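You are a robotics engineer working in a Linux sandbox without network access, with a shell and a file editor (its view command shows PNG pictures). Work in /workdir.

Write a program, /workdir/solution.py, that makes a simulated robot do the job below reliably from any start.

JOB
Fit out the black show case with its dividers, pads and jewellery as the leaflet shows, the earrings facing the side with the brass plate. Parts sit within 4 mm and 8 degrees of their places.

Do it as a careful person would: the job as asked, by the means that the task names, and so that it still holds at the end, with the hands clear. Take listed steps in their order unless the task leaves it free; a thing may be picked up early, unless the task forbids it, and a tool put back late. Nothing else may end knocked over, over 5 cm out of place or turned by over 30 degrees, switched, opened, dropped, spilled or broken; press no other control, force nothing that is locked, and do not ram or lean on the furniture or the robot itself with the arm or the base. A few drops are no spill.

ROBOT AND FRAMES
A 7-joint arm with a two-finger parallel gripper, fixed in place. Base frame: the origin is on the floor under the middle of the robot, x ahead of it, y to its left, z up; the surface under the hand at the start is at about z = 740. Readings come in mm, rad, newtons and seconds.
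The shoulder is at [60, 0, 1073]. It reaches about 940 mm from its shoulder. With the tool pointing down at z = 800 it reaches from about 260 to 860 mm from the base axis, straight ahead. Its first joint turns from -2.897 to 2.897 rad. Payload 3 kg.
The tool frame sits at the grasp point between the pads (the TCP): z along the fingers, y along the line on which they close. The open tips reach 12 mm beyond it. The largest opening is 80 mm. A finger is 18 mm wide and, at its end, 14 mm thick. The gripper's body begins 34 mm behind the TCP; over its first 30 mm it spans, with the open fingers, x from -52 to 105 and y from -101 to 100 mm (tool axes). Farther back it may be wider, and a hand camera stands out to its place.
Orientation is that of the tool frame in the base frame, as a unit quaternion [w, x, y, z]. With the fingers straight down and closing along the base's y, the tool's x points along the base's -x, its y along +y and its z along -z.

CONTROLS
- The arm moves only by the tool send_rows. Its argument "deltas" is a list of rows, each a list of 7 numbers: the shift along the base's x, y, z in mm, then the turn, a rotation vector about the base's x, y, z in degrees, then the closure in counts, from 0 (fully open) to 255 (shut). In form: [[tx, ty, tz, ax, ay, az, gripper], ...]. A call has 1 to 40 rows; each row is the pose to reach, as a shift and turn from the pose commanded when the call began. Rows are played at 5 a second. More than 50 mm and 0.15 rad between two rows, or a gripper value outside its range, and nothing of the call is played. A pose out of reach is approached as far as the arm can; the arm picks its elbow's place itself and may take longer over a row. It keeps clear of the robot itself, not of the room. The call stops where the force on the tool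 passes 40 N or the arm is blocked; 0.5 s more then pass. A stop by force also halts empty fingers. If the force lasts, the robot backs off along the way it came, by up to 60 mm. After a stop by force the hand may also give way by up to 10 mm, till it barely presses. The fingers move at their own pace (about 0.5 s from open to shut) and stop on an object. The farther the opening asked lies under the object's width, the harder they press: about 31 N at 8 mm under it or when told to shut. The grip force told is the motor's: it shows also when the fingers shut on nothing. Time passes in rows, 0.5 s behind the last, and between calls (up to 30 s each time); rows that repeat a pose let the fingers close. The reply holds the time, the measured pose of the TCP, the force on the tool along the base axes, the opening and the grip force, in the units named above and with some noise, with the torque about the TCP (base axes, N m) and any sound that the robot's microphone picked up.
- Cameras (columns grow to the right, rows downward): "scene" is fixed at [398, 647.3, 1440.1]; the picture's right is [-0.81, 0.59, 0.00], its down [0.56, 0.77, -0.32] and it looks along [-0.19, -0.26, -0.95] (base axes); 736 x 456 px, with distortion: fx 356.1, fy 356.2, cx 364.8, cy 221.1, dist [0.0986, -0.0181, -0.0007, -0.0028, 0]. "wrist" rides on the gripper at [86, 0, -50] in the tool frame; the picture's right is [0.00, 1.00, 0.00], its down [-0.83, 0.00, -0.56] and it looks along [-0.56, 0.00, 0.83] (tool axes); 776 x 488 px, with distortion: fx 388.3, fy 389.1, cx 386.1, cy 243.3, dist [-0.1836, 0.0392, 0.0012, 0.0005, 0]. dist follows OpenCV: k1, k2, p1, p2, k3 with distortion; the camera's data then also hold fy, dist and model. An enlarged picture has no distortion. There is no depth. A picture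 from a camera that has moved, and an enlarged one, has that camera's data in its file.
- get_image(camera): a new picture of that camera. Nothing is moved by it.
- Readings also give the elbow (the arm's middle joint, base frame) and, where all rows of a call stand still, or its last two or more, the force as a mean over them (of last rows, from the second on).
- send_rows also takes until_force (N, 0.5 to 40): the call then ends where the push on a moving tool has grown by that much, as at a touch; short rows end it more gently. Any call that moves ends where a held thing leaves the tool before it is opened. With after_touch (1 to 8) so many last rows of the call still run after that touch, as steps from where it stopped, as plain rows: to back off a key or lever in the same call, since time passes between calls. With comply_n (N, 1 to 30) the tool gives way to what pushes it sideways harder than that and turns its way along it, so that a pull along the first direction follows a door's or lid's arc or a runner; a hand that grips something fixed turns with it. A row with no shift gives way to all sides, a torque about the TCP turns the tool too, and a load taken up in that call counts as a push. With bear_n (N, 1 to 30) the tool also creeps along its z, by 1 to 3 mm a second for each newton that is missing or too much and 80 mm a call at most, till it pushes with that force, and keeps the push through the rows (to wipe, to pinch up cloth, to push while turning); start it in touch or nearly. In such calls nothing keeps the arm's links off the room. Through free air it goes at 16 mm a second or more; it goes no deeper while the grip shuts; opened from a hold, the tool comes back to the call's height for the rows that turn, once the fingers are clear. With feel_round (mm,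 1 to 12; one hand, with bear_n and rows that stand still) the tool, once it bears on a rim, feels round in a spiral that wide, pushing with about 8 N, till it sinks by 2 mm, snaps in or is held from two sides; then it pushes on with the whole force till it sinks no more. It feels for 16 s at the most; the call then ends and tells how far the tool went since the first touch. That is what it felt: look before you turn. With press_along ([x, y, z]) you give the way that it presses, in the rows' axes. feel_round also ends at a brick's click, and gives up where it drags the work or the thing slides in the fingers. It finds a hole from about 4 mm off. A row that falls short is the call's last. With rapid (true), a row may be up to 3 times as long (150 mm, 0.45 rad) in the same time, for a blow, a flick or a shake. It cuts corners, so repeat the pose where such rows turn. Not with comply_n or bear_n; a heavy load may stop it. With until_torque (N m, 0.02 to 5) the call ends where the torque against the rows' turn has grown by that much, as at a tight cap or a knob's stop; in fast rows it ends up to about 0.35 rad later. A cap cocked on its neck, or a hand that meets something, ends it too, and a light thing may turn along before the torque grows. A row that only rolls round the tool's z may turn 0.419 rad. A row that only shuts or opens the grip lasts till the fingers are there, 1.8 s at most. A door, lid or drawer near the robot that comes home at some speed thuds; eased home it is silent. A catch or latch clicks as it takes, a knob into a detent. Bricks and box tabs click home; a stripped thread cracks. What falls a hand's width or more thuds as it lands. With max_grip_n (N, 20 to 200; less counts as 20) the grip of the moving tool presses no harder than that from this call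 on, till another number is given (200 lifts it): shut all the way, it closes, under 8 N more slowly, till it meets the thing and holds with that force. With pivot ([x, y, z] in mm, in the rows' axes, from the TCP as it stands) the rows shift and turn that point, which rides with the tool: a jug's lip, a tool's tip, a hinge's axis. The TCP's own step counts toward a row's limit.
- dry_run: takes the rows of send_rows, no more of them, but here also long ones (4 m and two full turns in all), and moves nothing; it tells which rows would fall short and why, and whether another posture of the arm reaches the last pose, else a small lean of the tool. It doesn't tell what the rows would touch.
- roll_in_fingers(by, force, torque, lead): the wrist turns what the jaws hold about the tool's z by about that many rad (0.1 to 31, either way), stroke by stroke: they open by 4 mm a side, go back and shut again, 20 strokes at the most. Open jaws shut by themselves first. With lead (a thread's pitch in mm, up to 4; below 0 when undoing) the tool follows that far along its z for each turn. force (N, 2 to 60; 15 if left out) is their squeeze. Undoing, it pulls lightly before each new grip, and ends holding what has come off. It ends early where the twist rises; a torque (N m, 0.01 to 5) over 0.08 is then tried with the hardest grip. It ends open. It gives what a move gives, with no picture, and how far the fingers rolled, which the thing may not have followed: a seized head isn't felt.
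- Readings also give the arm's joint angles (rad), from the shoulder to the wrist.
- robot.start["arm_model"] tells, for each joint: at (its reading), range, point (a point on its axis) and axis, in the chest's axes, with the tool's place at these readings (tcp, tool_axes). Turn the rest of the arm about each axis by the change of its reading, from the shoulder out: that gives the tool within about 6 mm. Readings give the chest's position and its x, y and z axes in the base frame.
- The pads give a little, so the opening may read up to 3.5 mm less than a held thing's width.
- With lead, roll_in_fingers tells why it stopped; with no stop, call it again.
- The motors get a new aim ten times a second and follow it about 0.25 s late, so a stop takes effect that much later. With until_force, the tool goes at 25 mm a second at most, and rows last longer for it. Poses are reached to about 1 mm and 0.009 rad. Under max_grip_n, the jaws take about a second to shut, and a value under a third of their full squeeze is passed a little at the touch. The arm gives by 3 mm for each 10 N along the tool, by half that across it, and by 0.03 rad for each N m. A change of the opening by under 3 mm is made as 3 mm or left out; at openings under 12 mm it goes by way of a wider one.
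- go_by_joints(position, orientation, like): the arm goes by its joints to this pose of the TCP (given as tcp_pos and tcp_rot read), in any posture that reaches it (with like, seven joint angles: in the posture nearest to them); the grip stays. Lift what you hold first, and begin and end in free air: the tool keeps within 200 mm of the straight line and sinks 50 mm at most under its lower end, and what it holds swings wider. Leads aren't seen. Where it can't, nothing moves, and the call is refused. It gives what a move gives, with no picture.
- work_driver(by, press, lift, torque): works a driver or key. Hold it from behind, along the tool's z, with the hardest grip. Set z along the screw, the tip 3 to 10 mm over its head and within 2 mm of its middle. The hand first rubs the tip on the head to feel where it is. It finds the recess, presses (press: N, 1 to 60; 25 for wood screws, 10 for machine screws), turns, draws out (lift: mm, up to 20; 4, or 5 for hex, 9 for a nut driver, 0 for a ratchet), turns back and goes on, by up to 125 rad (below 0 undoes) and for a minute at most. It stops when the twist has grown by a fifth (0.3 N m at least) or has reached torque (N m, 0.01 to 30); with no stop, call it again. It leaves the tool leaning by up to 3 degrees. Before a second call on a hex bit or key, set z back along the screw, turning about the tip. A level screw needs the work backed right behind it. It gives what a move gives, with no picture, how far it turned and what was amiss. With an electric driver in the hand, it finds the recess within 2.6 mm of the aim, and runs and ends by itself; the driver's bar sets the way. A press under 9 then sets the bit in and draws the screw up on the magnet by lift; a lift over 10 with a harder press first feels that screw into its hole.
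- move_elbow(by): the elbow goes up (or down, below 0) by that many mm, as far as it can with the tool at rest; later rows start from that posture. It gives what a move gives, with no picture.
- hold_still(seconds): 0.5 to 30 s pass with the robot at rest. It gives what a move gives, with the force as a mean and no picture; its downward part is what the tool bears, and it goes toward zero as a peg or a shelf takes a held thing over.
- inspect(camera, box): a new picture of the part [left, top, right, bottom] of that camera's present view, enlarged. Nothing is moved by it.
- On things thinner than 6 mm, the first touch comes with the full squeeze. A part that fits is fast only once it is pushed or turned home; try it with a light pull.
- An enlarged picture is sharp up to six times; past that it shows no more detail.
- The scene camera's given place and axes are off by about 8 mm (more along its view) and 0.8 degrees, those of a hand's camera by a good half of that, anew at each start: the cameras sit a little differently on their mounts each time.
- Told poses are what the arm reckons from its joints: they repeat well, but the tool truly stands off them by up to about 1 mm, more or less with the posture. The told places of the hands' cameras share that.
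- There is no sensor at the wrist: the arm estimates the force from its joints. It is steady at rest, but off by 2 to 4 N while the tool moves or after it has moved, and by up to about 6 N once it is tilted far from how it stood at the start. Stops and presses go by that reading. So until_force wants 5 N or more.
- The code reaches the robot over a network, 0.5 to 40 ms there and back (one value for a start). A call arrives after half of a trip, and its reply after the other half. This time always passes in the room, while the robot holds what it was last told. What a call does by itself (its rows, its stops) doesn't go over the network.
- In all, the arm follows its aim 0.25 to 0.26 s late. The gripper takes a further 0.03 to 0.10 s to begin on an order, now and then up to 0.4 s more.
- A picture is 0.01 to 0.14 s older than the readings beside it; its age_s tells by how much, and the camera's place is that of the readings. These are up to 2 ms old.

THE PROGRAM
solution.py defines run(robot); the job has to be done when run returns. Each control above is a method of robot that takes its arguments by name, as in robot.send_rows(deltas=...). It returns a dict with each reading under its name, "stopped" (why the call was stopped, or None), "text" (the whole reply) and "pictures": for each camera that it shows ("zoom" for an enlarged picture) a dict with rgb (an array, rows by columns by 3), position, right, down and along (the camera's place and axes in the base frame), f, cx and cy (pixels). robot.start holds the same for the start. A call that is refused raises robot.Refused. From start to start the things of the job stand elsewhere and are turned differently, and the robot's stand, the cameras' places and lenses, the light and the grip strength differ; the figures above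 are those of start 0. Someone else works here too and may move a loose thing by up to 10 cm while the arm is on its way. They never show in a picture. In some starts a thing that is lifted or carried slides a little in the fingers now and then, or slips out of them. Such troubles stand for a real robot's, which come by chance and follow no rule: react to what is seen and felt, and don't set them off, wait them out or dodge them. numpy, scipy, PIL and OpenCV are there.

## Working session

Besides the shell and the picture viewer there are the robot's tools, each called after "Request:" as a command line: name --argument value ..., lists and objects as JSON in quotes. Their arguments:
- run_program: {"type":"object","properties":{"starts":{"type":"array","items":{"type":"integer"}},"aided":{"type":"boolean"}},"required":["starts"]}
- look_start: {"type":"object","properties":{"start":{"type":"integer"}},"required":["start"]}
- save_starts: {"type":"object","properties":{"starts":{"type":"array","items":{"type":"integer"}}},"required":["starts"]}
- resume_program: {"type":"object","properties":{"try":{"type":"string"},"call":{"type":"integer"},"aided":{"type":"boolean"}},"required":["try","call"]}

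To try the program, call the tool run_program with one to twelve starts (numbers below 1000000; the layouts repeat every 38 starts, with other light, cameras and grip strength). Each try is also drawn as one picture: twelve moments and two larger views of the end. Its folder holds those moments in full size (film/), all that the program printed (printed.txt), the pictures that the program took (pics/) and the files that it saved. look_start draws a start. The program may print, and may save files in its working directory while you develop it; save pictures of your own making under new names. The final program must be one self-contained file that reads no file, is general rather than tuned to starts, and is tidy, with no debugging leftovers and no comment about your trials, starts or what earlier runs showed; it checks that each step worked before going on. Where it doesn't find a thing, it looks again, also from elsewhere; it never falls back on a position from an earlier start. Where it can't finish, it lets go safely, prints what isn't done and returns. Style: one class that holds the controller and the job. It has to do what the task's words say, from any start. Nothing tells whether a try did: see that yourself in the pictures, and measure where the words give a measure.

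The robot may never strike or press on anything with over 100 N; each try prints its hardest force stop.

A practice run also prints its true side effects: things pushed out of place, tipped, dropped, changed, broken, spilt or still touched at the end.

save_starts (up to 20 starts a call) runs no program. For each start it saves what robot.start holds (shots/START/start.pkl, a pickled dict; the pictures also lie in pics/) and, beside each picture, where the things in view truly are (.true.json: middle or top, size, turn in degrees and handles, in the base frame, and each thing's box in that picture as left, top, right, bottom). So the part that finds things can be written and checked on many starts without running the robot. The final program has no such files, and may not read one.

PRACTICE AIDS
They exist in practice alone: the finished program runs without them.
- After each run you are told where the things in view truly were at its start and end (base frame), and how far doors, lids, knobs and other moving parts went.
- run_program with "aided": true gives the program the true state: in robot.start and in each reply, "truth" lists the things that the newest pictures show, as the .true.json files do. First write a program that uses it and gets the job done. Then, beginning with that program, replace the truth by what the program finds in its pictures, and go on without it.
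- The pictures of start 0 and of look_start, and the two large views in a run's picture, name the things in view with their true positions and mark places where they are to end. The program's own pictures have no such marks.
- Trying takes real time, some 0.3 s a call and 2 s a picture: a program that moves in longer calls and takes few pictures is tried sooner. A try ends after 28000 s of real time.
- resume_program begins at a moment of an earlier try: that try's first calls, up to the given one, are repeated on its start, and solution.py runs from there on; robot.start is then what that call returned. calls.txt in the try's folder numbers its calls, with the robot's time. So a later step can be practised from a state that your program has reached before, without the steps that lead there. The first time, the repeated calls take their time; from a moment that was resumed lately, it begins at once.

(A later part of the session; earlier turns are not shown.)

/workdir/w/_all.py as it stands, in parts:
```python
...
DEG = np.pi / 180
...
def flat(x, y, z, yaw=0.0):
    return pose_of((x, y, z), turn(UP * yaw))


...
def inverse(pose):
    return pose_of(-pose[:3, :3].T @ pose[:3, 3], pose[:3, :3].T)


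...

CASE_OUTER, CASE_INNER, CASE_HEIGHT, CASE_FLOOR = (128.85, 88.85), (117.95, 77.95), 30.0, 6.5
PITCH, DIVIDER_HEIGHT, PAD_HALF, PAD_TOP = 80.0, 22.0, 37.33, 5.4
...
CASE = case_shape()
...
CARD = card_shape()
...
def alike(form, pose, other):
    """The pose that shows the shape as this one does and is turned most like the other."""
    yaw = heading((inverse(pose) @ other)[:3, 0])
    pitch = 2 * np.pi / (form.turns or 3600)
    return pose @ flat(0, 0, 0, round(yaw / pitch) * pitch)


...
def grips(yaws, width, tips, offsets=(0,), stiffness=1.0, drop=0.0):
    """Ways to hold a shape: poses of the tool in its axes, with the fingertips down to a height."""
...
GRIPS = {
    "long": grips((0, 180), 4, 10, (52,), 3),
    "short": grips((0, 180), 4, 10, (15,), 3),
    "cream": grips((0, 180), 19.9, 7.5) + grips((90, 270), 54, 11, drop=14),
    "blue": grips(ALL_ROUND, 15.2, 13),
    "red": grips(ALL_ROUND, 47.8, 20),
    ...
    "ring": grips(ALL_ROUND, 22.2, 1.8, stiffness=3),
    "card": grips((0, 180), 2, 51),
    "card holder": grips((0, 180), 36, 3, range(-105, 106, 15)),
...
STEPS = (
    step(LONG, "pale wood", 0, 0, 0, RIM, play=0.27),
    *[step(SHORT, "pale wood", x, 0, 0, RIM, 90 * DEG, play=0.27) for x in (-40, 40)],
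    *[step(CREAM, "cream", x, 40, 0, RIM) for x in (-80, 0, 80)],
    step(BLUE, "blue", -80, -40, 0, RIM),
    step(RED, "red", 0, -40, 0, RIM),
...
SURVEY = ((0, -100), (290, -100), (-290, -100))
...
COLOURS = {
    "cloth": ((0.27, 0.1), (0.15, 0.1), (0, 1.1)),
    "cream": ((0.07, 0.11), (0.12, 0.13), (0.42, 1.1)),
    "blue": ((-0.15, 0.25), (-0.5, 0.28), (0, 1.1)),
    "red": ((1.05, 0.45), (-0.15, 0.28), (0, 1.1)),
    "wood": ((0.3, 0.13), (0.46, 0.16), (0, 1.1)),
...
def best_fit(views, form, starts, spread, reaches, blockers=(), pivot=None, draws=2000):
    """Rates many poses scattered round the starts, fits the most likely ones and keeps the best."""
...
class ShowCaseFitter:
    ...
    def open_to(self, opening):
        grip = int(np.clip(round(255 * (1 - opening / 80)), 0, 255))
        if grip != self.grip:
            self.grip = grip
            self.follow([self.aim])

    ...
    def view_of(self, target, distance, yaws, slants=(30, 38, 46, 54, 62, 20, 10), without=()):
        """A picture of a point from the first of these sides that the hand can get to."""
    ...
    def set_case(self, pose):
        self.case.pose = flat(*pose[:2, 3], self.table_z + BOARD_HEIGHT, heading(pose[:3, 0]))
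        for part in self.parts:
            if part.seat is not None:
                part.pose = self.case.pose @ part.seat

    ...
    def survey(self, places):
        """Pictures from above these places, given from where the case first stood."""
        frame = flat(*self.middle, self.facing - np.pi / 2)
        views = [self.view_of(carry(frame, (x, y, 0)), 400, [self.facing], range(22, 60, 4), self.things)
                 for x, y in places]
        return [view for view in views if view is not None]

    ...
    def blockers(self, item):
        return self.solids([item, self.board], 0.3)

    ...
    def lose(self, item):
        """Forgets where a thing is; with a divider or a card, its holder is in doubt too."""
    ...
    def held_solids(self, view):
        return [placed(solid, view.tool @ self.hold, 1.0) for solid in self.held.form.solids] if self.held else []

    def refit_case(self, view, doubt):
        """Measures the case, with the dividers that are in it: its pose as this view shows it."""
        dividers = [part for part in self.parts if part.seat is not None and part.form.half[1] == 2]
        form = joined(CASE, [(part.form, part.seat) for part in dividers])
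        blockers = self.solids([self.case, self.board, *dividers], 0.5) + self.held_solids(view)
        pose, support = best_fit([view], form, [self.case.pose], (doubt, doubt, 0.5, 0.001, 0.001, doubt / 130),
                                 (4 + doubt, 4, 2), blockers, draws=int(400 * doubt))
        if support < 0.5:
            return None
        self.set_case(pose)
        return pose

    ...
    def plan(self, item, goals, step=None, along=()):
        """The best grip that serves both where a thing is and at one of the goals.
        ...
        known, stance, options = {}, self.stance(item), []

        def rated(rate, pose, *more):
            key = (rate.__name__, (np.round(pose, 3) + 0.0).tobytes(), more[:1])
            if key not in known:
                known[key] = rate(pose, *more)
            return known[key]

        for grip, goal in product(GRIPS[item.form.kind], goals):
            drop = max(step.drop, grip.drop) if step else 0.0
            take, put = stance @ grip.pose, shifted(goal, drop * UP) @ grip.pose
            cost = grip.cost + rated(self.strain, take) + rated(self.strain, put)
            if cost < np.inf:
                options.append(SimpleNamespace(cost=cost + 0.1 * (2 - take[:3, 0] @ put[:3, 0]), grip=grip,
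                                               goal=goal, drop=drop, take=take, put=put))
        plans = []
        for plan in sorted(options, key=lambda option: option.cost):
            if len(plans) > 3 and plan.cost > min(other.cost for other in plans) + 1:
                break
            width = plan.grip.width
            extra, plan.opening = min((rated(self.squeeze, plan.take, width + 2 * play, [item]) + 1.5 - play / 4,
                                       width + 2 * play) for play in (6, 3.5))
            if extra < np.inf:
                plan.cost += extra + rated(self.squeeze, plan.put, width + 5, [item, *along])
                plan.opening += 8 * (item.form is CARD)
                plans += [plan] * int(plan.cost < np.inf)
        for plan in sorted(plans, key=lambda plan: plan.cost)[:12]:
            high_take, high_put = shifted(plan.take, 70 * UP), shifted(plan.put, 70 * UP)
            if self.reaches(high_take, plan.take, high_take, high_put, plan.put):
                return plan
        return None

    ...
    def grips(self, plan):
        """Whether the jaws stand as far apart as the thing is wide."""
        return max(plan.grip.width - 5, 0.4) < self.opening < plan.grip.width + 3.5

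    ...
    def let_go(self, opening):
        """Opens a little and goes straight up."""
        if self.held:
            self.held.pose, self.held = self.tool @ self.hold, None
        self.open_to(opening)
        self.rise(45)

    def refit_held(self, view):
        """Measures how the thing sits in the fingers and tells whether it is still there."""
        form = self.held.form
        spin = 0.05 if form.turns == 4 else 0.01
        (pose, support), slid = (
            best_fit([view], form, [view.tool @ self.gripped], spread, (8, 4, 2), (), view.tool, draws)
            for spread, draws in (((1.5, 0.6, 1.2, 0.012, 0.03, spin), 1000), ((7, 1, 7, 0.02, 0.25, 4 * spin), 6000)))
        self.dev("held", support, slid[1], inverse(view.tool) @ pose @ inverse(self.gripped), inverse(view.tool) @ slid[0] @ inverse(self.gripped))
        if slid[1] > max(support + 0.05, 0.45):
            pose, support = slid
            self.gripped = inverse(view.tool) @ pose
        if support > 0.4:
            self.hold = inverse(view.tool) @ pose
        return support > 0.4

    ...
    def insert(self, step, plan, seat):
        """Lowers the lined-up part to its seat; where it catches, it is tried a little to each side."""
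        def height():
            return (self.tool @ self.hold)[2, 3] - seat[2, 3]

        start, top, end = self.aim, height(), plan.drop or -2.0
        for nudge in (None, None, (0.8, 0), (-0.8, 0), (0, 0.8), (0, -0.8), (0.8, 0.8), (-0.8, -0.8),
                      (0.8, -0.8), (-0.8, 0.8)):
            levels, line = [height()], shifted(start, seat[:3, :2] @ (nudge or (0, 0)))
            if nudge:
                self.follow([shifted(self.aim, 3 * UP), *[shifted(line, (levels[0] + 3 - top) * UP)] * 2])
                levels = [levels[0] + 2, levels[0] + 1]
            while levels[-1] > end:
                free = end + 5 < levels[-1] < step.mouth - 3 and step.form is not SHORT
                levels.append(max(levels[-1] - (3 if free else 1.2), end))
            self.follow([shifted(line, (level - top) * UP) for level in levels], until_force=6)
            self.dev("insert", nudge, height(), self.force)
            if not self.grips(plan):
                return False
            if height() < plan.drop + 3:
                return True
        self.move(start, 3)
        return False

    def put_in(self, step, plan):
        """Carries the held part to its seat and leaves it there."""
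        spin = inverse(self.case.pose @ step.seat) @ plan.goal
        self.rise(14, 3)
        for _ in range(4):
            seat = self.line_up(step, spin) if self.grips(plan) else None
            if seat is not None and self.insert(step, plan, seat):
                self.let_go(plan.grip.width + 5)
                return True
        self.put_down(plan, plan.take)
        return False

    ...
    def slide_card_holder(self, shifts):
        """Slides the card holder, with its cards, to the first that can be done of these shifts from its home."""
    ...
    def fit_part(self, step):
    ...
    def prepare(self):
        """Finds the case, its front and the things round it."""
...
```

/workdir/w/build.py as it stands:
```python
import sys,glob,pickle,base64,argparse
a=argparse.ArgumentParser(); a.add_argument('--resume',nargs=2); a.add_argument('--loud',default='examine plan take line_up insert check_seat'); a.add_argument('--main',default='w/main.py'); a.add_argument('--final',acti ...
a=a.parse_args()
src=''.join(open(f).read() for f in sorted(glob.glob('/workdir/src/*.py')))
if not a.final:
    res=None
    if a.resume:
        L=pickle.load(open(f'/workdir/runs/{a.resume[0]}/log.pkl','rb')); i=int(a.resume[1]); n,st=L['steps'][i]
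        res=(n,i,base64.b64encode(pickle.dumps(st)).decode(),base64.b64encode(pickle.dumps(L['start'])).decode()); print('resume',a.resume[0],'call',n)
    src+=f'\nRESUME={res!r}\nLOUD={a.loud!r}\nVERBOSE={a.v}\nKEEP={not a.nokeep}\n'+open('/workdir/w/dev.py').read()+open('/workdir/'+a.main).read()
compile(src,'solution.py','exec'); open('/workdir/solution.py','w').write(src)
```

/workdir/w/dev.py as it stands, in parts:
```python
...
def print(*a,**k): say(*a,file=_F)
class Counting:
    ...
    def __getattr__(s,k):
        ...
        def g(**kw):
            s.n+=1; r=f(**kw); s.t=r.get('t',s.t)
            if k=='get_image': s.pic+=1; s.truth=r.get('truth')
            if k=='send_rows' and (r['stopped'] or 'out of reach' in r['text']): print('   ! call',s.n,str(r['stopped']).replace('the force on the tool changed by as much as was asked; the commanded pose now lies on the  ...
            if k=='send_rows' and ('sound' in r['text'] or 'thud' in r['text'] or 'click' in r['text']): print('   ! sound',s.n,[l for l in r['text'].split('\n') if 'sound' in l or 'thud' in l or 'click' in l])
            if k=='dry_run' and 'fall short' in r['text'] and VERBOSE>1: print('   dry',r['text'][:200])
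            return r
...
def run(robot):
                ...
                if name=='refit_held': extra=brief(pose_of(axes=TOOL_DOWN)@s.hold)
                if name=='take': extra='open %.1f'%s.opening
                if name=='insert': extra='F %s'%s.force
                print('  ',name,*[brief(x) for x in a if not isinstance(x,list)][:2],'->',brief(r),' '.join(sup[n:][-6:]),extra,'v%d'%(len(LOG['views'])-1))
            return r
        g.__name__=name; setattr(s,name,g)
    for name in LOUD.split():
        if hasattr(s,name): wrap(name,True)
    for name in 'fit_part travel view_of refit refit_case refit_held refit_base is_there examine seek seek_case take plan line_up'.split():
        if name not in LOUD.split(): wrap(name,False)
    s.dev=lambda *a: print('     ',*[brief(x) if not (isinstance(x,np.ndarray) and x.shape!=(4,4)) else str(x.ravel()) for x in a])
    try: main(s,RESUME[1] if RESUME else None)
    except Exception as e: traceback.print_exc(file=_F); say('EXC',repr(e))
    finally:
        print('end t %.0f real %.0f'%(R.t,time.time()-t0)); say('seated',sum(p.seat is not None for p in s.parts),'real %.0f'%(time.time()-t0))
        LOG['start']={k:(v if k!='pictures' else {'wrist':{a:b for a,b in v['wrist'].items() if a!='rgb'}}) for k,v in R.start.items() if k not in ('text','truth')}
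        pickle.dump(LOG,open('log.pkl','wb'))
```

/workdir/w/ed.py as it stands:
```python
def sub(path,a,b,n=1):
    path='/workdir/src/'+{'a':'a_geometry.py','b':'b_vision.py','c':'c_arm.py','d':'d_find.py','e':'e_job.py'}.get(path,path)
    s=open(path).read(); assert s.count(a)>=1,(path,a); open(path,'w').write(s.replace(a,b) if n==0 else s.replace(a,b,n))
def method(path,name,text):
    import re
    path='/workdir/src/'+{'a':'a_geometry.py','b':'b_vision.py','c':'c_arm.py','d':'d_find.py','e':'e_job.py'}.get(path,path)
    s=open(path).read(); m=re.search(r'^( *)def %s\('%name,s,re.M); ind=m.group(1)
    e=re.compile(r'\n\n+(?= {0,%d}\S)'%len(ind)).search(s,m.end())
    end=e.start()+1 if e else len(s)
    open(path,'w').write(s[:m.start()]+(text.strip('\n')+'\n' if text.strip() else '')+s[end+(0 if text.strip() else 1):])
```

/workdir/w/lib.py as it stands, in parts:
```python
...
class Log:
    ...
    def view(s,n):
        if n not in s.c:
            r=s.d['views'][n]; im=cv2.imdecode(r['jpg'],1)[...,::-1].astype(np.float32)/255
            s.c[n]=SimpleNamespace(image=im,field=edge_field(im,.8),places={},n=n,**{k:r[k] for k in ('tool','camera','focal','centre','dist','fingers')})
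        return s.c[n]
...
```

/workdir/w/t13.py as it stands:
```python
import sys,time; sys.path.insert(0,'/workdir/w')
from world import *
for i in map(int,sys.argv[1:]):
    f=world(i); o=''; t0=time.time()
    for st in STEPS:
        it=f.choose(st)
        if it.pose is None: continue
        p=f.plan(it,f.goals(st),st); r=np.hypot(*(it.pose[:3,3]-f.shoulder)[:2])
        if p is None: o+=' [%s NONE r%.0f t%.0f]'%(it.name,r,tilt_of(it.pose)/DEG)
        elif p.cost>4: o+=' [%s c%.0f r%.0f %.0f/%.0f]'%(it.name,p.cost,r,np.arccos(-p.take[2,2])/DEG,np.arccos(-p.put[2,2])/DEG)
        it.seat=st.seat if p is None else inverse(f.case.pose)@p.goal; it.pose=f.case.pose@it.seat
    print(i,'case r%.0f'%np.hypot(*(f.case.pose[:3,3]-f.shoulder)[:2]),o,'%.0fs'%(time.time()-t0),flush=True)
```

```bash
cd /workdir; export OMP_NUM_THREADS=1; cat > /tmp/e.py <<'E'
import sys; sys.path.insert(0,'/workdir/w')
from ed import *
sub('a','30.0, 6.5','30.0, 6.0')
method('a','joined','')
sub('a','"card": grips((0, 180), 2, 51)','"card": grips((0, 180), 2, 55)')
method('d','refit_case','''
    def refit_case(self, view, doubt):
        """Measures the case and returns its pose as this view shows it."""
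        pose, support = best_fit([view], CASE, [self.case.pose], (doubt, doubt, 1, 0.004, 0.004, doubt / 130),
                                 (5 + doubt, 4, 2), self.blockers(self.case) + self.held_solids(view),
                                 draws=int(400 * doubt))
        if support < 0.55:
            return None
        self.set_case(pose)
        return pose
''')
sub('e','''            width = plan.grip.width
            extra, plan.opening = min((rated(self.squeeze, plan.take, width + 2 * play, [item]) + 1.5 - play / 4,
                                       width + 2 * play) for play in (6, 3.5))
            if extra < np.inf:
                plan.cost += extra + rated(self.squeeze, plan.put, width + 5, [item, *along])
                plan.opening += 8 * (item.form is CARD)
                plans += [plan] * int(plan.cost < np.inf)
''','''            extra, plan.opening = widest(plan.take, plan.grip, (6, 3.5), [item])
            if extra < np.inf:
                more, plan.release = widest(plan.put, plan.grip, (6, 2.5), [item, *along])
                plan.cost += extra + more
                plans += [plan] * int(plan.cost < np.inf)
''')
sub('e','''        for grip, goal in product(GRIPS''','''        def widest(pose, grip, plays, without):
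            openings = [grip.width + 2 * play + 8 * (item.form is CARD) for play in plays]
            return min((rated(self.squeeze, pose, opening, without) + rank / 2, opening)
                       for rank, opening in enumerate(openings))

        for grip, goal in product(GRIPS''')
sub('e','self.let_go(plan.grip.width + 5)','self.let_go(plan.release)')
sub('e','''        (pose, support), slid = (
            best_fit([view], form, [view.tool @ self.gripped], spread, (8, 4, 2), (), view.tool, draws)
            for spread, draws in (((1.5, 0.6, 1.2, 0.012, 0.03, spin), 1000), ((7, 1, 7, 0.02, 0.25, 4 * spin), 6000)))
''','''        spreads = (1.5, 0.6, 1.2, 0.012, 0.03, spin), (7, 1, 7, 0.02, 0.25, 4 * spin)
        if form is CARD:
            spreads = (0.5, 0.6, 1.2, 0.02, 0.01, spin), (1, 1, 7, 0.03, 0.02, spin)
        (pose, support), slid = (
            best_fit([view], form, [view.tool @ self.gripped], spread, (8, 4, 2), (), view.tool, draws)
            for spread, draws in zip(spreads, (1000, 6000)))
''')
sub('e','''        for nudge in (None, None, (0.8, 0), (-0.8, 0), (0, 0.8), (0, -0.8), (0.8, 0.8), (-0.8, -0.8),
                      (0.8, -0.8), (-0.8, 0.8)):''','''        for tries, nudge in enumerate((None, None, (0.8, 0), (-0.8, 0), (0, 0.8), (0, -0.8), (0.8, 0.8), (-0.8, -0.8),
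                      (0.8, -0.8), (-0.8, 0.8))):''')
sub('e','if height() < plan.drop + 3:','if height() < plan.drop + 3 + min(tries, 3):')
sub('w/dev.py'.replace('w/','../w/'),"'F',r['force'],'open',r['grip_width'],","'F',r['force'],'open',r['grip_width'],'at',r['tcp_pos'],")
E
python /tmp/e.py; cat > w/main_s.py <<'E'
class Skip(Exception): pass
def main(s,first):
    COLOURS['gone']=((9,.1),(9,.1),(2,3))
    def slipped(item):
        p=s.tool[:3,3].copy(); p[2]=760; T={}
        key={'red':'drum'}.get(item.form.kind,item.form.kind)
        s.open_to(60)
        for d,yaws in ((300,[s.facing]),(200,s.facing+np.array([50,-50,80])*DEG)):
            v=s.view_of(p,d,yaws,range(22,60,4),s.things)
            for t in s.robot.truth: T[(t['name'],tuple(t['centre']))]=t
        ts=[t for t in T.values() if key in t['name'].replace('earring','') and (item.form.turns in (2,4) or item.colour in t['name'])]
        ts=[t for t in ts if all(o is item or o.pose is None or o.form is not item.form or np.linalg.norm(o.pose[:2,3]-t['centre'][:2])>10 for o in s.parts)]
        print('SLIP',item.name,'at',p,'v',v and v.n,ts); say('SLIP',item.name,[(t['centre'],t['tilt']) for t in ts])
        if ts and ts[0]['tilt']<8 and ts[0]['foot_top_z'][0]<757:
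            t=ts[0]; item.pose=flat(*t['centre'][:2],t['foot_top_z'][0]+s.table_z-740,t['yaw']*DEG)
            if item.form is CARD: s.lose(item)
        else:
            item.colour='gone'; item.pose=flat(0,-2000,0); raise Skip()
    s.slipped=slipped
    cs=s.check_seat
    def check(item,step):
        if not cs(item,step):
            say('NOT SEATED',item.name); item.pose=alike(item.form,s.case.pose@step.seat,item.pose); item.seat=inverse(s.case.pose)@item.pose
        return True
    s.check_seat=check
    if first is None: print('prepare',s.prepare(),[x.name for x in s.things if x.pose is None])
    for step in STEPS[first or 0:]:
        if step.seat[2,3]>CASE_FLOOR and not any(p.seat is not None and p.form.half[0]==PAD_HALF and np.hypot(*(p.seat-step.seat)[:2,3])<10 for p in s.parts): continue
        try:
            if not s.fit_part(step): say('FAILED',step.form.kind,step.colour)
        except Skip: pass
    if s.holder_home is not None: say('home',s.slide_card_holder([np.zeros(3)]))
    s.survey(SURVEY[:1])
E
python w/build.py --main w/main_s.py --loud "examine plan take line_up check_seat slide_card_holder bring_nearer measure_case find_plate"; python w/t13.py 0 3
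```

```text
  (no truth for red )
0 case r676  [cream c7 r758 8/8] [silver ring c7 r436 8/8] [teal card c4 r812 16/16] [pink card NONE r856 t0] 18s
  (no truth for red )
3 case r619  [cream c25 r841 32/40] 14s
```

Request:
run_program --starts '[114,115,117,118,120,124,125,127,131,134,139,146]' --aided true

```text
start 114: the program ran to its end; ended at 660 s after 481 calls; force stops 0; side effects: none; picture: runs/016_start114/film.png
truly, at the start (base frame, mm): black show case middle [608.0, 396.0, 764.0], turned -45.0 degrees; long divider middle [509.0, 297.0, 765.0], turned -45.0 degrees; short divider middle [484.0, 272.0, 765.0], turned -45.0 degrees; short divider middle [460.0, 247.0, 765.0], turned -45.0 degrees; cream slotted pad middle [521.0, 602.0, 758.0], turned 150.0 degrees; pink earring card middle [899.0, 170.0, 785.0], turned -45.0 degrees; cream slotted pad middle [421.0, 647.0, 758.0], turned -45.0 degrees; black earring card middle [778.0, 291.0, 785.0], turned -45.0 degrees; cream slotted pad middle [395.0, 517.0, 758.0], turned 76.0 degrees; teal earring card middle [839.0, 230.0, 785.0], turned -45.0 degrees; blue finger pad middle [296.0, 607.0, 770.0], turned 56.0 degrees; gold band ring middle [375.0, 712.0, 753.0], turned -167.0 degrees; narrow gold bangle middle [309.0, 392.0, 755.0], turned 88.0 degrees; blue finger pad middle [704.0, 209.0, 770.0], turned -45.0 degrees; silver band ring middle [443.0, 209.0, 744.0], turned 143.0 degrees; narrow silver bangle middle [630.0, 153.0, 755.0], turned -112.0 degrees
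truly, at the end (base frame, mm): black show case middle [608.0, 396.0, 764.0], turned -45.0 degrees; long divider middle [608.0, 396.0, 766.0], turned -45.0 degrees; short divider middle [636.0, 368.0, 766.0], turned -135.0 degrees; short divider middle [580.0, 424.0, 766.0], turned 45.0 degrees; cream slotted pad middle [693.0, 369.0, 764.0], turned 135.0 degrees; pink earring card middle [898.0, 170.0, 785.0], turned -45.0 degrees; cream slotted pad middle [637.0, 424.0, 764.0], turned -45.0 degrees; black earring card middle [778.0, 290.0, 785.0], turned -45.0 degrees; cream slotted pad middle [580.0, 481.0, 764.0], turned 135.0 degrees; teal earring card middle [838.0, 230.0, 785.0], turned -45.0 degrees; blue finger pad middle [524.0, 425.0, 776.0], turned 45.0 degrees; gold band ring middle [524.0, 426.0, 764.0], turned 179.0 degrees; narrow gold bangle middle [580.0, 368.0, 778.0], turned 72.0 degrees; blue finger pad middle [662.0, 272.0, 800.0], turned -45.0 degrees; silver band ring middle [443.0, 209.0, 744.0], turned 143.0 degrees; narrow silver bangle middle [581.0, 367.0, 766.0], turned -97.0 degrees
SLIP blue [([662.0, 272.0, 800.0], 0)]
FAILED card black
FAILED card teal
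FAILED card pink
seated 11 real 1143

start 115: the program ran to its end; ended at 517 s after 557 calls; force stops 0; side effects: none; picture: runs/016_start115/film.png
truly, at the start (base frame, mm): black show case middle [568.0, 313.0, 764.0], turned -45.0 degrees; long divider middle [469.0, 214.0, 765.0], turned -45.0 degrees; short divider middle [444.0, 190.0, 765.0], turned -45.0 degrees; short divider middle [419.0, 165.0, 765.0], turned -45.0 degrees; cream slotted pad middle [403.0, 454.0, 758.0], turned 100.0 degrees; pink earring card middle [858.0, 86.0, 785.0], turned -45.0 degrees; cream slotted pad middle [378.0, 587.0, 758.0], turned 26.0 degrees; black earring card middle [738.0, 207.0, 785.0], turned -45.0 degrees; cream slotted pad middle [328.0, 363.0, 758.0], turned -116.0 degrees; teal earring card middle [798.0, 147.0, 785.0], turned -45.0 degrees; blue finger pad middle [248.0, 514.0, 770.0], turned -33.0 degrees; gold band ring middle [262.0, 248.0, 744.0], turned -108.0 degrees; narrow gold bangle middle [177.0, 396.0, 755.0], turned -9.0 degrees; blue finger pad middle [663.0, 125.0, 770.0], turned -45.0 degrees; silver band ring middle [586.0, 58.0, 753.0], turned 53.0 degrees; narrow silver bangle middle [637.0, -68.0, 755.0], turned -50.0 degrees
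truly, at the end (base frame, mm): black show case middle [568.0, 313.0, 764.0], turned -45.0 degrees; long divider middle [569.0, 313.0, 766.0], turned -45.0 degrees; short divider middle [597.0, 285.0, 766.0], turned -135.0 degrees; short divider middle [540.0, 342.0, 766.0], turned -135.0 degrees; cream slotted pad middle [597.0, 341.0, 764.0], turned 135.0 degrees; pink earring card middle [538.0, 397.0, 794.0], turned -45.0 degrees; cream slotted pad middle [378.0, 587.0, 758.0], turned 26.0 degrees; black earring card middle [595.0, 338.0, 794.0], turned -45.0 degrees; cream slotted pad middle [540.0, 398.0, 764.0], turned -45.0 degrees; teal earring card middle [798.0, 147.0, 785.0], turned -45.0 degrees; blue finger pad middle [248.0, 514.0, 770.0], turned -33.0 degrees; gold band ring middle [262.0, 248.0, 744.0], turned -108.0 degrees; narrow gold bangle middle [539.0, 286.0, 778.0], turned -24.0 degrees; blue finger pad middle [663.0, 125.0, 770.0], turned -45.0 degrees; silver band ring middle [586.0, 58.0, 753.0], turned 53.0 degrees; narrow silver bangle middle [539.0, 286.0, 766.0], turned -34.0 degrees
FAILED cream cream
FAILED blue blue
FAILED blue blue
seated 10 real 958

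start 117: the program ran to its end; ended at 636 s after 495 calls; force stops 0; side effects: none; picture: runs/016_start117/film.png
truly, at the start (base frame, mm): black show case middle [449.0, 481.0, 764.0], turned -46.0 degrees; long divider middle [348.0, 385.0, 765.0], turned -46.0 degrees; short divider middle [322.0, 360.0, 765.0], turned -46.0 degrees; short divider middle [297.0, 336.0, 765.0], turned -46.0 degrees; cream slotted pad middle [342.0, 793.0, 754.0], turned -47.0 degrees; pink earring card middle [734.0, 249.0, 785.0], turned -46.0 degrees; cream slotted pad middle [267.0, 737.0, 758.0], turned -46.0 degrees; black earring card middle [617.0, 372.0, 785.0], turned -46.0 degrees; cream slotted pad middle [238.0, 618.0, 758.0], turned -64.0 degrees; teal earring card middle [675.0, 310.0, 785.0], turned -46.0 degrees; blue finger pad middle [82.0, 662.0, 770.0], turned 22.0 degrees; gold band ring middle [208.0, 510.0, 753.0], turned -55.0 degrees; narrow gold bangle middle [84.0, 502.0, 752.0], turned -163.0 degrees; blue finger pad middle [476.0, 169.0, 770.0], turned -46.0 degrees; silver band ring middle [466.0, 267.0, 753.0], turned -171.0 degrees; narrow silver bangle middle [533.0, 106.0, 755.0], turned 31.0 degrees
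truly, at the end (base frame, mm): black show case middle [449.0, 481.0, 764.0], turned -46.0 degrees; long divider middle [449.0, 482.0, 766.0], turned -46.0 degrees; short divider middle [476.0, 453.0, 766.0], turned -136.0 degrees; short divider middle [421.0, 511.0, 766.0], turned -136.0 degrees; cream slotted pad middle [342.0, 793.0, 754.0], turned -47.0 degrees; pink earring card middle [419.0, 566.0, 794.0], turned -46.0 degrees; cream slotted pad middle [478.0, 509.0, 764.0], turned -46.0 degrees; black earring card middle [476.0, 507.0, 794.0], turned -46.0 degrees; cream slotted pad middle [422.0, 568.0, 764.0], turned -46.0 degrees; teal earring card middle [675.0, 310.0, 785.0], turned -46.0 degrees; blue finger pad middle [475.0, 396.0, 776.0], turned -46.0 degrees; gold band ring middle [365.0, 513.0, 764.0], turned -70.0 degrees; narrow gold bangle middle [419.0, 455.0, 778.0], turned -177.0 degrees; blue finger pad middle [365.0, 512.0, 776.0], turned -46.0 degrees; silver band ring middle [476.0, 396.0, 764.0], turned -155.0 degrees; narrow silver bangle middle [418.0, 455.0, 766.0], turned 47.0 degrees
FAILED cream cream
NOT SEATED pink card
seated 14 real 1184

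start 118: the program ran to its end; ended at 765 s after 566 calls; force stops 0; side effects: none; picture: runs/016_start118/film.png
truly, at the start (base frame, mm): black show case middle [608.0, 325.0, 764.0], turned -45.0 degrees; long divider middle [509.0, 226.0, 765.0], turned -45.0 degrees; short divider middle [484.0, 202.0, 765.0], turned -45.0 degrees; short divider middle [460.0, 177.0, 765.0], turned -45.0 degrees; cream slotted pad middle [515.0, 535.0, 758.0], turned -33.0 degrees; pink earring card middle [899.0, 100.0, 785.0], turned -45.0 degrees; cream slotted pad middle [438.0, 631.0, 758.0], turned -67.0 degrees; black earring card middle [778.0, 220.0, 785.0], turned -45.0 degrees; cream slotted pad middle [400.0, 391.0, 758.0], turned 40.0 degrees; teal earring card middle [839.0, 160.0, 785.0], turned -45.0 degrees; blue finger pad middle [263.0, 430.0, 770.0], turned 28.0 degrees; gold band ring middle [320.0, 571.0, 753.0], turned -8.0 degrees; narrow gold bangle middle [324.0, 261.0, 753.0], turned -24.0 degrees; blue finger pad middle [869.0, 6.0, 770.0], turned 108.0 degrees; silver band ring middle [680.0, 163.0, 753.0], turned -128.0 degrees; narrow silver bangle middle [619.0, -34.0, 753.0], turned -63.0 degrees
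truly, at the end (base frame, mm): black show case middle [608.0, 325.0, 764.0], turned -45.0 degrees; long divider middle [608.0, 325.0, 766.0], turned -45.0 degrees; short divider middle [637.0, 297.0, 766.0], turned -135.0 degrees; short divider middle [580.0, 354.0, 766.0], turned -135.0 degrees; cream slotted pad middle [636.0, 354.0, 764.0], turned -45.0 degrees; pink earring card middle [577.0, 409.0, 794.0], turned -45.0 degrees; cream slotted pad middle [694.0, 297.0, 764.0], turned 135.0 degrees; black earring card middle [628.0, 357.0, 794.0], turned -45.0 degrees; cream slotted pad middle [580.0, 411.0, 764.0], turned 135.0 degrees; teal earring card middle [691.0, 294.0, 794.0], turned -45.0 degrees; blue finger pad middle [523.0, 354.0, 776.0], turned 45.0 degrees; gold band ring middle [524.0, 354.0, 764.0], turned -24.0 degrees; narrow gold bangle middle [580.0, 297.0, 778.0], turned -40.0 degrees; blue finger pad middle [637.0, 241.0, 776.0], turned 135.0 degrees; silver band ring middle [637.0, 241.0, 764.0], turned 172.0 degrees; narrow silver bangle middle [579.0, 296.0, 766.0], turned -50.0 degrees
home True
seated 16 real 1268

start 120: the program ran to its end; ended at 971 s after 779 calls; force stops 0; side effects: none; picture: runs/016_start120/film.png
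truly, at the start (base frame, mm): black show case middle [530.0, 400.0, 764.0], turned -47.0 degrees; long divider middle [427.0, 305.0, 765.0], turned -47.0 degrees; short divider middle [401.0, 281.0, 765.0], turned -47.0 degrees; short divider middle [376.0, 257.0, 765.0], turned -47.0 degrees; cream slotted pad middle [457.0, 742.0, 749.0], turned -48.0 degrees; pink earring card middle [811.0, 164.0, 785.0], turned -47.0 degrees; cream slotted pad middle [352.0, 658.0, 758.0], turned -47.0 degrees; black earring card middle [696.0, 288.0, 785.0], turned -47.0 degrees; cream slotted pad middle [368.0, 500.0, 758.0], turned 131.0 degrees; teal earring card middle [754.0, 226.0, 785.0], turned -47.0 degrees; blue finger pad middle [254.0, 540.0, 770.0], turned -4.0 degrees; gold band ring middle [285.0, 376.0, 753.0], turned -81.0 degrees; narrow gold bangle middle [275.0, 714.0, 755.0], turned 93.0 degrees; blue finger pad middle [633.0, 208.0, 770.0], turned 120.0 degrees; silver band ring middle [674.0, 133.0, 753.0], turned -136.0 degrees; narrow silver bangle middle [590.0, 61.0, 755.0], turned 71.0 degrees
truly, at the end (base frame, mm): black show case middle [530.0, 400.0, 764.0], turned -47.0 degrees; long divider middle [530.0, 400.0, 766.0], turned -47.0 degrees; short divider middle [557.0, 370.0, 766.0], turned -137.0 degrees; short divider middle [503.0, 429.0, 766.0], turned 43.0 degrees; cream slotted pad middle [614.0, 369.0, 764.0], turned 133.0 degrees; pink earring card middle [677.0, 253.0, 756.0], turned -47.0 degrees; cream slotted pad middle [559.0, 426.0, 764.0], turned -47.0 degrees; black earring card middle [556.0, 424.0, 794.0], turned -47.0 degrees; cream slotted pad middle [505.0, 486.0, 764.0], turned 133.0 degrees; teal earring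 card middle [611.0, 367.0, 794.0], turned -47.0 degrees; blue finger pad middle [446.0, 432.0, 776.0], turned -47.0 degrees; gold band ring middle [446.0, 432.0, 764.0], turned -80.0 degrees; narrow gold bangle middle [500.0, 373.0, 778.0], turned 79.0 degrees; blue finger pad middle [555.0, 314.0, 776.0], turned 133.0 degrees; silver band ring middle [555.0, 314.0, 764.0], turned -137.0 degrees; narrow silver bangle middle [500.0, 373.0, 766.0], turned 87.0 degrees
SLIP cream [([368.0, 575.0, 758.0], 0)]
SLIP cream [([368.0, 575.0, 758.0], 0)]
SLIP pink card [([677.0, 253.0, 756.0], 104)]
seated 15 real 1683

start 124: the program ran to its end; ended at 739 s after 563 calls; force stops 0; side effects: none; picture: runs/016_start124/film.png
truly, at the start (base frame, mm): black show case middle [619.0, 390.0, 764.0], turned -46.0 degrees; long divider middle [519.0, 292.0, 765.0], turned -46.0 degrees; short divider middle [494.0, 268.0, 765.0], turned -46.0 degrees; short divider middle [469.0, 243.0, 765.0], turned -46.0 degrees; cream slotted pad middle [524.0, 599.0, 758.0], turned -45.0 degrees; pink earring card middle [907.0, 162.0, 785.0], turned -46.0 degrees; cream slotted pad middle [417.0, 663.0, 758.0], turned -49.0 degrees; black earring card middle [788.0, 283.0, 785.0], turned -46.0 degrees; cream slotted pad middle [395.0, 528.0, 758.0], turned -10.0 degrees; teal earring card middle [847.0, 223.0, 785.0], turned -46.0 degrees; blue finger pad middle [300.0, 612.0, 770.0], turned -160.0 degrees; gold band ring middle [292.0, 512.0, 753.0], turned -34.0 degrees; narrow gold bangle middle [231.0, 481.0, 755.0], turned -27.0 degrees; blue finger pad middle [878.0, 58.0, 770.0], turned -34.0 degrees; silver band ring middle [695.0, 67.0, 753.0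], turned -33.0 degrees; narrow silver bangle middle [734.0, 3.0, 755.0], turned 18.0 degrees
truly, at the end (base frame, mm): black show case middle [619.0, 390.0, 764.0], turned -46.0 degrees; long divider middle [619.0, 391.0, 766.0], turned -46.0 degrees; short divider middle [647.0, 362.0, 766.0], turned -136.0 degrees; short divider middle [591.0, 419.0, 766.0], turned -136.0 degrees; cream slotted pad middle [703.0, 362.0, 764.0], turned 134.0 degrees; pink earring card middle [588.0, 474.0, 794.0], turned -46.0 degrees; cream slotted pad middle [648.0, 419.0, 764.0], turned -46.0 degrees; black earring card middle [645.0, 416.0, 794.0], turned -46.0 degrees; cream slotted pad middle [591.0, 476.0, 764.0], turned -46.0 degrees; teal earring card middle [700.0, 360.0, 794.0], turned -46.0 degrees; blue finger pad middle [534.0, 419.0, 776.0], turned -136.0 degrees; gold band ring middle [535.0, 420.0, 764.0], turned -49.0 degrees; narrow gold bangle middle [591.0, 363.0, 778.0], turned -42.0 degrees; blue finger pad middle [646.0, 305.0, 776.0], turned 45.0 degrees; silver band ring middle [646.0, 306.0, 764.0], turned -31.0 degrees; narrow silver bangle middle [592.0, 363.0, 766.0], turned 33.0 degrees
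home True
seated 16 real 1230

start 125: the program ran to its end; ended at 959 s after 748 calls; force stops 0; side effects: none; picture: runs/016_start125/film.png
truly, at the start (base frame, mm): black show case middle [724.0, -152.0, 764.0], turned -89.0 degrees; long divider middle [584.0, -156.0, 765.0], turned -89.0 degrees; short divider middle [549.0, -156.0, 765.0], turned -89.0 degrees; short divider middle [514.0, -157.0, 765.0], turned -89.0 degrees; cream slotted pad middle [765.0, 48.0, 758.0], turned -89.0 degrees; pink earring card middle [778.0, -516.0, 785.0], turned -89.0 degrees; cream slotted pad middle [816.0, 175.0, 758.0], turned 61.0 degrees; black earring card middle [774.0, -346.0, 785.0], turned -89.0 degrees; cream slotted pad middle [588.0, 128.0, 758.0], turned -14.0 degrees; teal earring card middle [776.0, -431.0, 785.0], turned -89.0 degrees; blue finger pad middle [650.0, 253.0, 770.0], turned 44.0 degrees; gold band ring middle [476.0, 116.0, 750.0], turned -139.0 degrees; narrow gold bangle middle [511.0, -26.0, 755.0], turned -165.0 degrees; blue finger pad middle [663.0, -354.0, 770.0], turned -89.0 degrees; silver band ring middle [702.0, -533.0, 753.0], turned -6.0 degrees; narrow silver bangle middle [521.0, -503.0, 755.0], turned -18.0 degrees
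truly, at the end (base frame, mm): black show case middle [724.0, -152.0, 764.0], turned -89.0 degrees; long divider middle [724.0, -153.0, 766.0], turned -89.0 degrees; short divider middle [726.0, -193.0, 766.0], turned -179.0 degrees; short divider middle [724.0, -112.0, 766.0], turned -179.0 degrees; cream slotted pad middle [764.0, -152.0, 764.0], turned -89.0 degrees; pink earring card middle [762.0, -69.0, 794.0], turned -89.0 degrees; cream slotted pad middle [767.0, -232.0, 764.0], turned -89.0 degrees; black earring card middle [761.0, -147.0, 794.0], turned -89.0 degrees; cream slotted pad middle [762.0, -72.0, 764.0], turned 91.0 degrees; teal earring card middle [763.0, -232.0, 794.0], turned -89.0 degrees; blue finger pad middle [683.0, -74.0, 776.0], turned 1.0 degrees; gold band ring middle [476.0, 116.0, 750.0], turned -139.0 degrees; narrow gold bangle middle [685.0, -153.0, 778.0], turned -165.0 degrees; blue finger pad middle [686.0, -234.0, 776.0], turned -89.0 degrees; silver band ring middle [687.0, -234.0, 764.0], turned 24.0 degrees; narrow silver bangle middle [684.0, -154.0, 766.0], turned -3.0 degrees
FAILED ring gold
home True
seated 15 real 1500

start 127: the program ran to its end; ended at 687 s after 529 calls; force stops 0; side effects: none; picture: runs/016_start127/film.png
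truly, at the start (base frame, mm): black show case middle [607.0, 394.0, 764.0], turned -45.0 degrees; long divider middle [507.0, 295.0, 765.0], turned -45.0 degrees; short divider middle [483.0, 270.0, 765.0], turned -45.0 degrees; short divider middle [458.0, 246.0, 765.0], turned -45.0 degrees; cream slotted pad middle [498.0, 567.0, 758.0], turned -45.0 degrees; pink earring card middle [896.0, 167.0, 785.0], turned -45.0 degrees; cream slotted pad middle [477.0, 688.0, 757.0], turned 73.0 degrees; black earring card middle [777.0, 288.0, 785.0], turned -45.0 degrees; cream slotted pad middle [394.0, 495.0, 758.0], turned 172.0 degrees; teal earring card middle [837.0, 227.0, 785.0], turned -45.0 degrees; blue finger pad middle [341.0, 633.0, 770.0], turned 136.0 degrees; gold band ring middle [257.0, 500.0, 753.0], turned -83.0 degrees; narrow gold bangle middle [276.0, 390.0, 754.0], turned -115.0 degrees; blue finger pad middle [702.0, 206.0, 770.0], turned -45.0 degrees; silver band ring middle [359.0, 300.0, 750.0], turned 26.0 degrees; narrow silver bangle middle [638.0, 68.0, 755.0], turned -112.0 degrees
truly, at the end (base frame, mm): black show case middle [607.0, 394.0, 764.0], turned -45.0 degrees; long divider middle [607.0, 394.0, 766.0], turned -45.0 degrees; short divider middle [635.0, 366.0, 766.0], turned -135.0 degrees; short divider middle [579.0, 422.0, 766.0], turned -135.0 degrees; cream slotted pad middle [635.0, 422.0, 764.0], turned -45.0 degrees; pink earring card middle [576.0, 476.0, 794.0], turned -45.0 degrees; cream slotted pad middle [478.0, 688.0, 757.0], turned 73.0 degrees; black earring card middle [632.0, 420.0, 794.0], turned -45.0 degrees; cream slotted pad middle [579.0, 479.0, 764.0], turned 135.0 degrees; teal earring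 card middle [837.0, 226.0, 785.0], turned -45.0 degrees; blue finger pad middle [636.0, 309.0, 776.0], turned 135.0 degrees; gold band ring middle [523.0, 423.0, 764.0], turned -99.0 degrees; narrow gold bangle middle [578.0, 366.0, 778.0], turned -116.0 degrees; blue finger pad middle [523.0, 422.0, 776.0], turned -45.0 degrees; silver band ring middle [635.0, 309.0, 764.0], turned 28.0 degrees; narrow silver bangle middle [578.0, 365.0, 766.0], turned -98.0 degrees
FAILED cream cream
home True
seated 14 real 1176

start 131: the program ran to its end; ended at 1696 s after 1284 calls; force stops 0; side effects: none; picture: runs/016_start131/film.png
truly, at the start (base frame, mm): black show case middle [563.0, 540.0, 764.0], turned 127.0 degrees; long divider middle [450.0, 428.0, 765.0], turned -47.0 degrees; short divider middle [424.0, 404.0, 765.0], turned -47.0 degrees; short divider middle [399.0, 380.0, 765.0], turned -47.0 degrees; cream slotted pad middle [447.0, 701.0, 758.0], turned -47.0 degrees; pink earring card middle [836.0, 291.0, 785.0], turned -47.0 degrees; cream slotted pad middle [371.0, 781.0, 758.0], turned -47.0 degrees; black earring card middle [719.0, 415.0, 785.0], turned -47.0 degrees; cream slotted pad middle [367.0, 625.0, 758.0], turned -47.0 degrees; teal earring card middle [777.0, 353.0, 785.0], turned -47.0 degrees; blue finger pad middle [212.0, 667.0, 770.0], turned 2.0 degrees; gold band ring middle [474.0, 258.0, 751.0], turned 73.0 degrees; narrow gold bangle middle [289.0, 557.0, 755.0], turned -25.0 degrees; blue finger pad middle [653.0, 351.0, 770.0], turned -68.0 degrees; silver band ring middle [797.0, 213.0, 753.0], turned 170.0 degrees; narrow silver bangle middle [652.0, 143.0, 755.0], turned -149.0 degrees
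truly, at the end (base frame, mm): black show case middle [564.0, 541.0, 764.0], turned 127.0 degrees; long divider middle [564.0, 540.0, 766.0], turned -53.0 degrees; short divider middle [540.0, 573.0, 766.0], turned -143.0 degrees; short divider middle [588.0, 509.0, 766.0], turned -143.0 degrees; cream slotted pad middle [532.0, 517.0, 764.0], turned -54.0 degrees; pink earring card middle [836.0, 291.0, 785.0], turned -47.0 degrees; cream slotted pad middle [484.0, 581.0, 764.0], turned -53.0 degrees; black earring card middle [535.0, 519.0, 794.0], turned 126.0 degrees; cream slotted pad middle [579.0, 453.0, 764.0], turned -53.0 degrees; teal earring card middle [487.0, 583.0, 794.0], turned 127.0 degrees; blue finger pad middle [643.0, 500.0, 776.0], turned -143.0 degrees; gold band ring middle [644.0, 501.0, 764.0], turned -30.0 degrees; narrow gold bangle middle [596.0, 565.0, 778.0], turned -40.0 degrees; blue finger pad middle [659.0, 351.0, 770.0], turned -67.0 degrees; silver band ring middle [797.0, 213.0, 753.0], turned 170.0 degrees; narrow silver bangle middle [596.0, 566.0, 766.0], turned -134.0 degrees
FAILED blue blue
NOT SEATED black card
FAILED card pink
seated 13 real 2613

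start 134: the program ran to its end; ended at 779 s after 615 calls; force stops 0; side effects: none; picture: runs/016_start134/film.png
truly, at the start (base frame, mm): black show case middle [572.0, 372.0, 764.0], turned -47.0 degrees; long divider middle [470.0, 276.0, 765.0], turned -47.0 degrees; short divider middle [444.0, 252.0, 765.0], turned -47.0 degrees; short divider middle [419.0, 228.0, 765.0], turned -47.0 degrees; cream slotted pad middle [467.0, 548.0, 758.0], turned -47.0 degrees; pink earring card middle [856.0, 138.0, 785.0], turned -47.0 degrees; cream slotted pad middle [369.0, 648.0, 758.0], turned 141.0 degrees; black earring card middle [739.0, 262.0, 785.0], turned -47.0 degrees; cream slotted pad middle [387.0, 473.0, 758.0], turned -47.0 degrees; teal earring card middle [797.0, 200.0, 785.0], turned -47.0 degrees; blue finger pad middle [283.0, 581.0, 770.0], turned -1.0 degrees; gold band ring middle [499.0, 148.0, 753.0], turned -131.0 degrees; narrow gold bangle middle [317.0, 403.0, 755.0], turned -98.0 degrees; blue finger pad middle [701.0, 153.0, 770.0], turned 3.0 degrees; silver band ring middle [594.0, 131.0, 753.0], turned -29.0 degrees; narrow silver bangle middle [646.0, -23.0, 755.0], turned 112.0 degrees
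truly, at the end (base frame, mm): black show case middle [572.0, 372.0, 764.0], turned -47.0 degrees; long divider middle [572.0, 372.0, 766.0], turned -47.0 degrees; short divider middle [599.0, 344.0, 766.0], turned -137.0 degrees; short divider middle [544.0, 401.0, 766.0], turned 44.0 degrees; cream slotted pad middle [601.0, 400.0, 764.0], turned -46.0 degrees; pink earring card middle [543.0, 455.0, 794.0], turned -47.0 degrees; cream slotted pad middle [656.0, 342.0, 764.0], turned -47.0 degrees; black earring card middle [595.0, 401.0, 794.0], turned -46.0 degrees; cream slotted pad middle [546.0, 458.0, 764.0], turned -47.0 degrees; teal earring card middle [654.0, 339.0, 794.0], turned -47.0 degrees; blue finger pad middle [488.0, 402.0, 776.0], turned -46.0 degrees; gold band ring middle [489.0, 403.0, 764.0], turned -115.0 degrees; narrow gold bangle middle [543.0, 345.0, 778.0], turned -113.0 degrees; blue finger pad middle [598.0, 287.0, 776.0], turned 44.0 degrees; silver band ring middle [598.0, 286.0, 764.0], turned -29.0 degrees; narrow silver bangle middle [544.0, 345.0, 766.0], turned 127.0 degrees
SLIP cream [([409.0, 604.0, 758.0], 0)]
seated 16 real 1322

start 139: the program ran to its end; ended at 653 s after 499 calls; force stops 0; side effects: none; picture: runs/016_start139/film.png
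truly, at the start (base frame, mm): black show case middle [506.0, 361.0, 764.0], turned -46.0 degrees; long divider middle [406.0, 263.0, 765.0], turned -46.0 degrees; short divider middle [381.0, 239.0, 765.0], turned -46.0 degrees; short divider middle [356.0, 214.0, 765.0], turned -46.0 degrees; cream slotted pad middle [399.0, 536.0, 758.0], turned -46.0 degrees; pink earring card middle [794.0, 132.0, 785.0], turned -46.0 degrees; cream slotted pad middle [408.0, 725.0, 749.0], turned 45.0 degrees; black earring card middle [675.0, 253.0, 785.0], turned -46.0 degrees; cream slotted pad middle [320.0, 459.0, 758.0], turned -46.0 degrees; teal earring card middle [735.0, 192.0, 785.0], turned -46.0 degrees; blue finger pad middle [283.0, 636.0, 770.0], turned -8.0 degrees; gold band ring middle [170.0, 558.0, 753.0], turned 157.0 degrees; narrow gold bangle middle [178.0, 422.0, 755.0], turned 99.0 degrees; blue finger pad middle [583.0, 148.0, 770.0], turned 178.0 degrees; silver band ring middle [458.0, 82.0, 753.0], turned -104.0 degrees; narrow silver bangle middle [511.0, 11.0, 754.0], turned 68.0 degrees
truly, at the end (base frame, mm): black show case middle [506.0, 361.0, 764.0], turned -46.0 degrees; long divider middle [506.0, 361.0, 766.0], turned -46.0 degrees; short divider middle [534.0, 333.0, 766.0], turned -136.0 degrees; short divider middle [479.0, 390.0, 766.0], turned 44.0 degrees; cream slotted pad middle [535.0, 390.0, 764.0], turned -46.0 degrees; pink earring card middle [794.0, 131.0, 785.0], turned -46.0 degrees; cream slotted pad middle [442.0, 789.0, 750.0], turned 46.0 degrees; black earring card middle [675.0, 253.0, 785.0], turned -46.0 degrees; cream slotted pad middle [480.0, 447.0, 764.0], turned -46.0 degrees; teal earring card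 middle [734.0, 192.0, 785.0], turned -46.0 degrees; blue finger pad middle [534.0, 276.0, 776.0], turned -46.0 degrees; gold band ring middle [422.0, 391.0, 764.0], turned 136.0 degrees; narrow gold bangle middle [478.0, 334.0, 778.0], turned 84.0 degrees; blue finger pad middle [422.0, 390.0, 776.0], turned -136.0 degrees; silver band ring middle [533.0, 276.0, 764.0], turned -103.0 degrees; narrow silver bangle middle [478.0, 333.0, 766.0], turned 82.0 degrees
FAILED cream cream
SLIP blue [([364.0, 519.0, 770.0], 0)]
FAILED card black
FAILED card pink
seated 12 real 1147

start 146: the program ran to its end; ended at 764 s after 564 calls; force stops 0; side effects: none; picture: runs/016_start146/film.png
truly, at the start (base frame, mm): black show case middle [656.0, 364.0, 764.0], turned -45.0 degrees; long divider middle [556.0, 265.0, 765.0], turned -45.0 degrees; short divider middle [531.0, 240.0, 765.0], turned -45.0 degrees; short divider middle [507.0, 216.0, 765.0], turned -45.0 degrees; cream slotted pad middle [547.0, 537.0, 758.0], turned -45.0 degrees; pink earring card middle [945.0, 136.0, 785.0], turned -45.0 degrees; cream slotted pad middle [499.0, 648.0, 758.0], turned 148.0 degrees; black earring card middle [826.0, 257.0, 785.0], turned -45.0 degrees; cream slotted pad middle [273.0, 451.0, 758.0], turned -129.0 degrees; teal earring card middle [885.0, 197.0, 785.0], turned -45.0 degrees; blue finger pad middle [391.0, 538.0, 770.0], turned -45.0 degrees; gold band ring middle [360.0, 621.0, 753.0], turned 89.0 degrees; narrow gold bangle middle [392.0, 293.0, 755.0], turned -172.0 degrees; blue finger pad middle [750.0, 176.0, 770.0], turned -45.0 degrees; silver band ring middle [580.0, 121.0, 753.0], turned -123.0 degrees; narrow silver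 bangle middle [610.0, 55.0, 752.0], turned 141.0 degrees
truly, at the end (base frame, mm): black show case middle [656.0, 364.0, 764.0], turned -45.0 degrees; long divider middle [656.0, 364.0, 766.0], turned -45.0 degrees; short divider middle [684.0, 335.0, 766.0], turned -135.0 degrees; short divider middle [628.0, 392.0, 766.0], turned -135.0 degrees; cream slotted pad middle [684.0, 392.0, 764.0], turned -45.0 degrees; pink earring card middle [625.0, 447.0, 794.0], turned -45.0 degrees; cream slotted pad middle [741.0, 335.0, 764.0], turned -45.0 degrees; black earring card middle [681.0, 390.0, 794.0], turned -45.0 degrees; cream slotted pad middle [627.0, 448.0, 764.0], turned -45.0 degrees; teal earring card middle [738.0, 333.0, 794.0], turned -45.0 degrees; blue finger pad middle [571.0, 392.0, 776.0], turned -45.0 degrees; gold band ring middle [571.0, 393.0, 764.0], turned 74.0 degrees; narrow gold bangle middle [627.0, 336.0, 778.0], turned -170.0 degrees; blue finger pad middle [684.0, 279.0, 776.0], turned -45.0 degrees; silver band ring middle [684.0, 280.0, 764.0], turned -122.0 degrees; narrow silver bangle middle [626.0, 335.0, 766.0], turned 156.0 degrees
home True
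seated 16 real 1283
```

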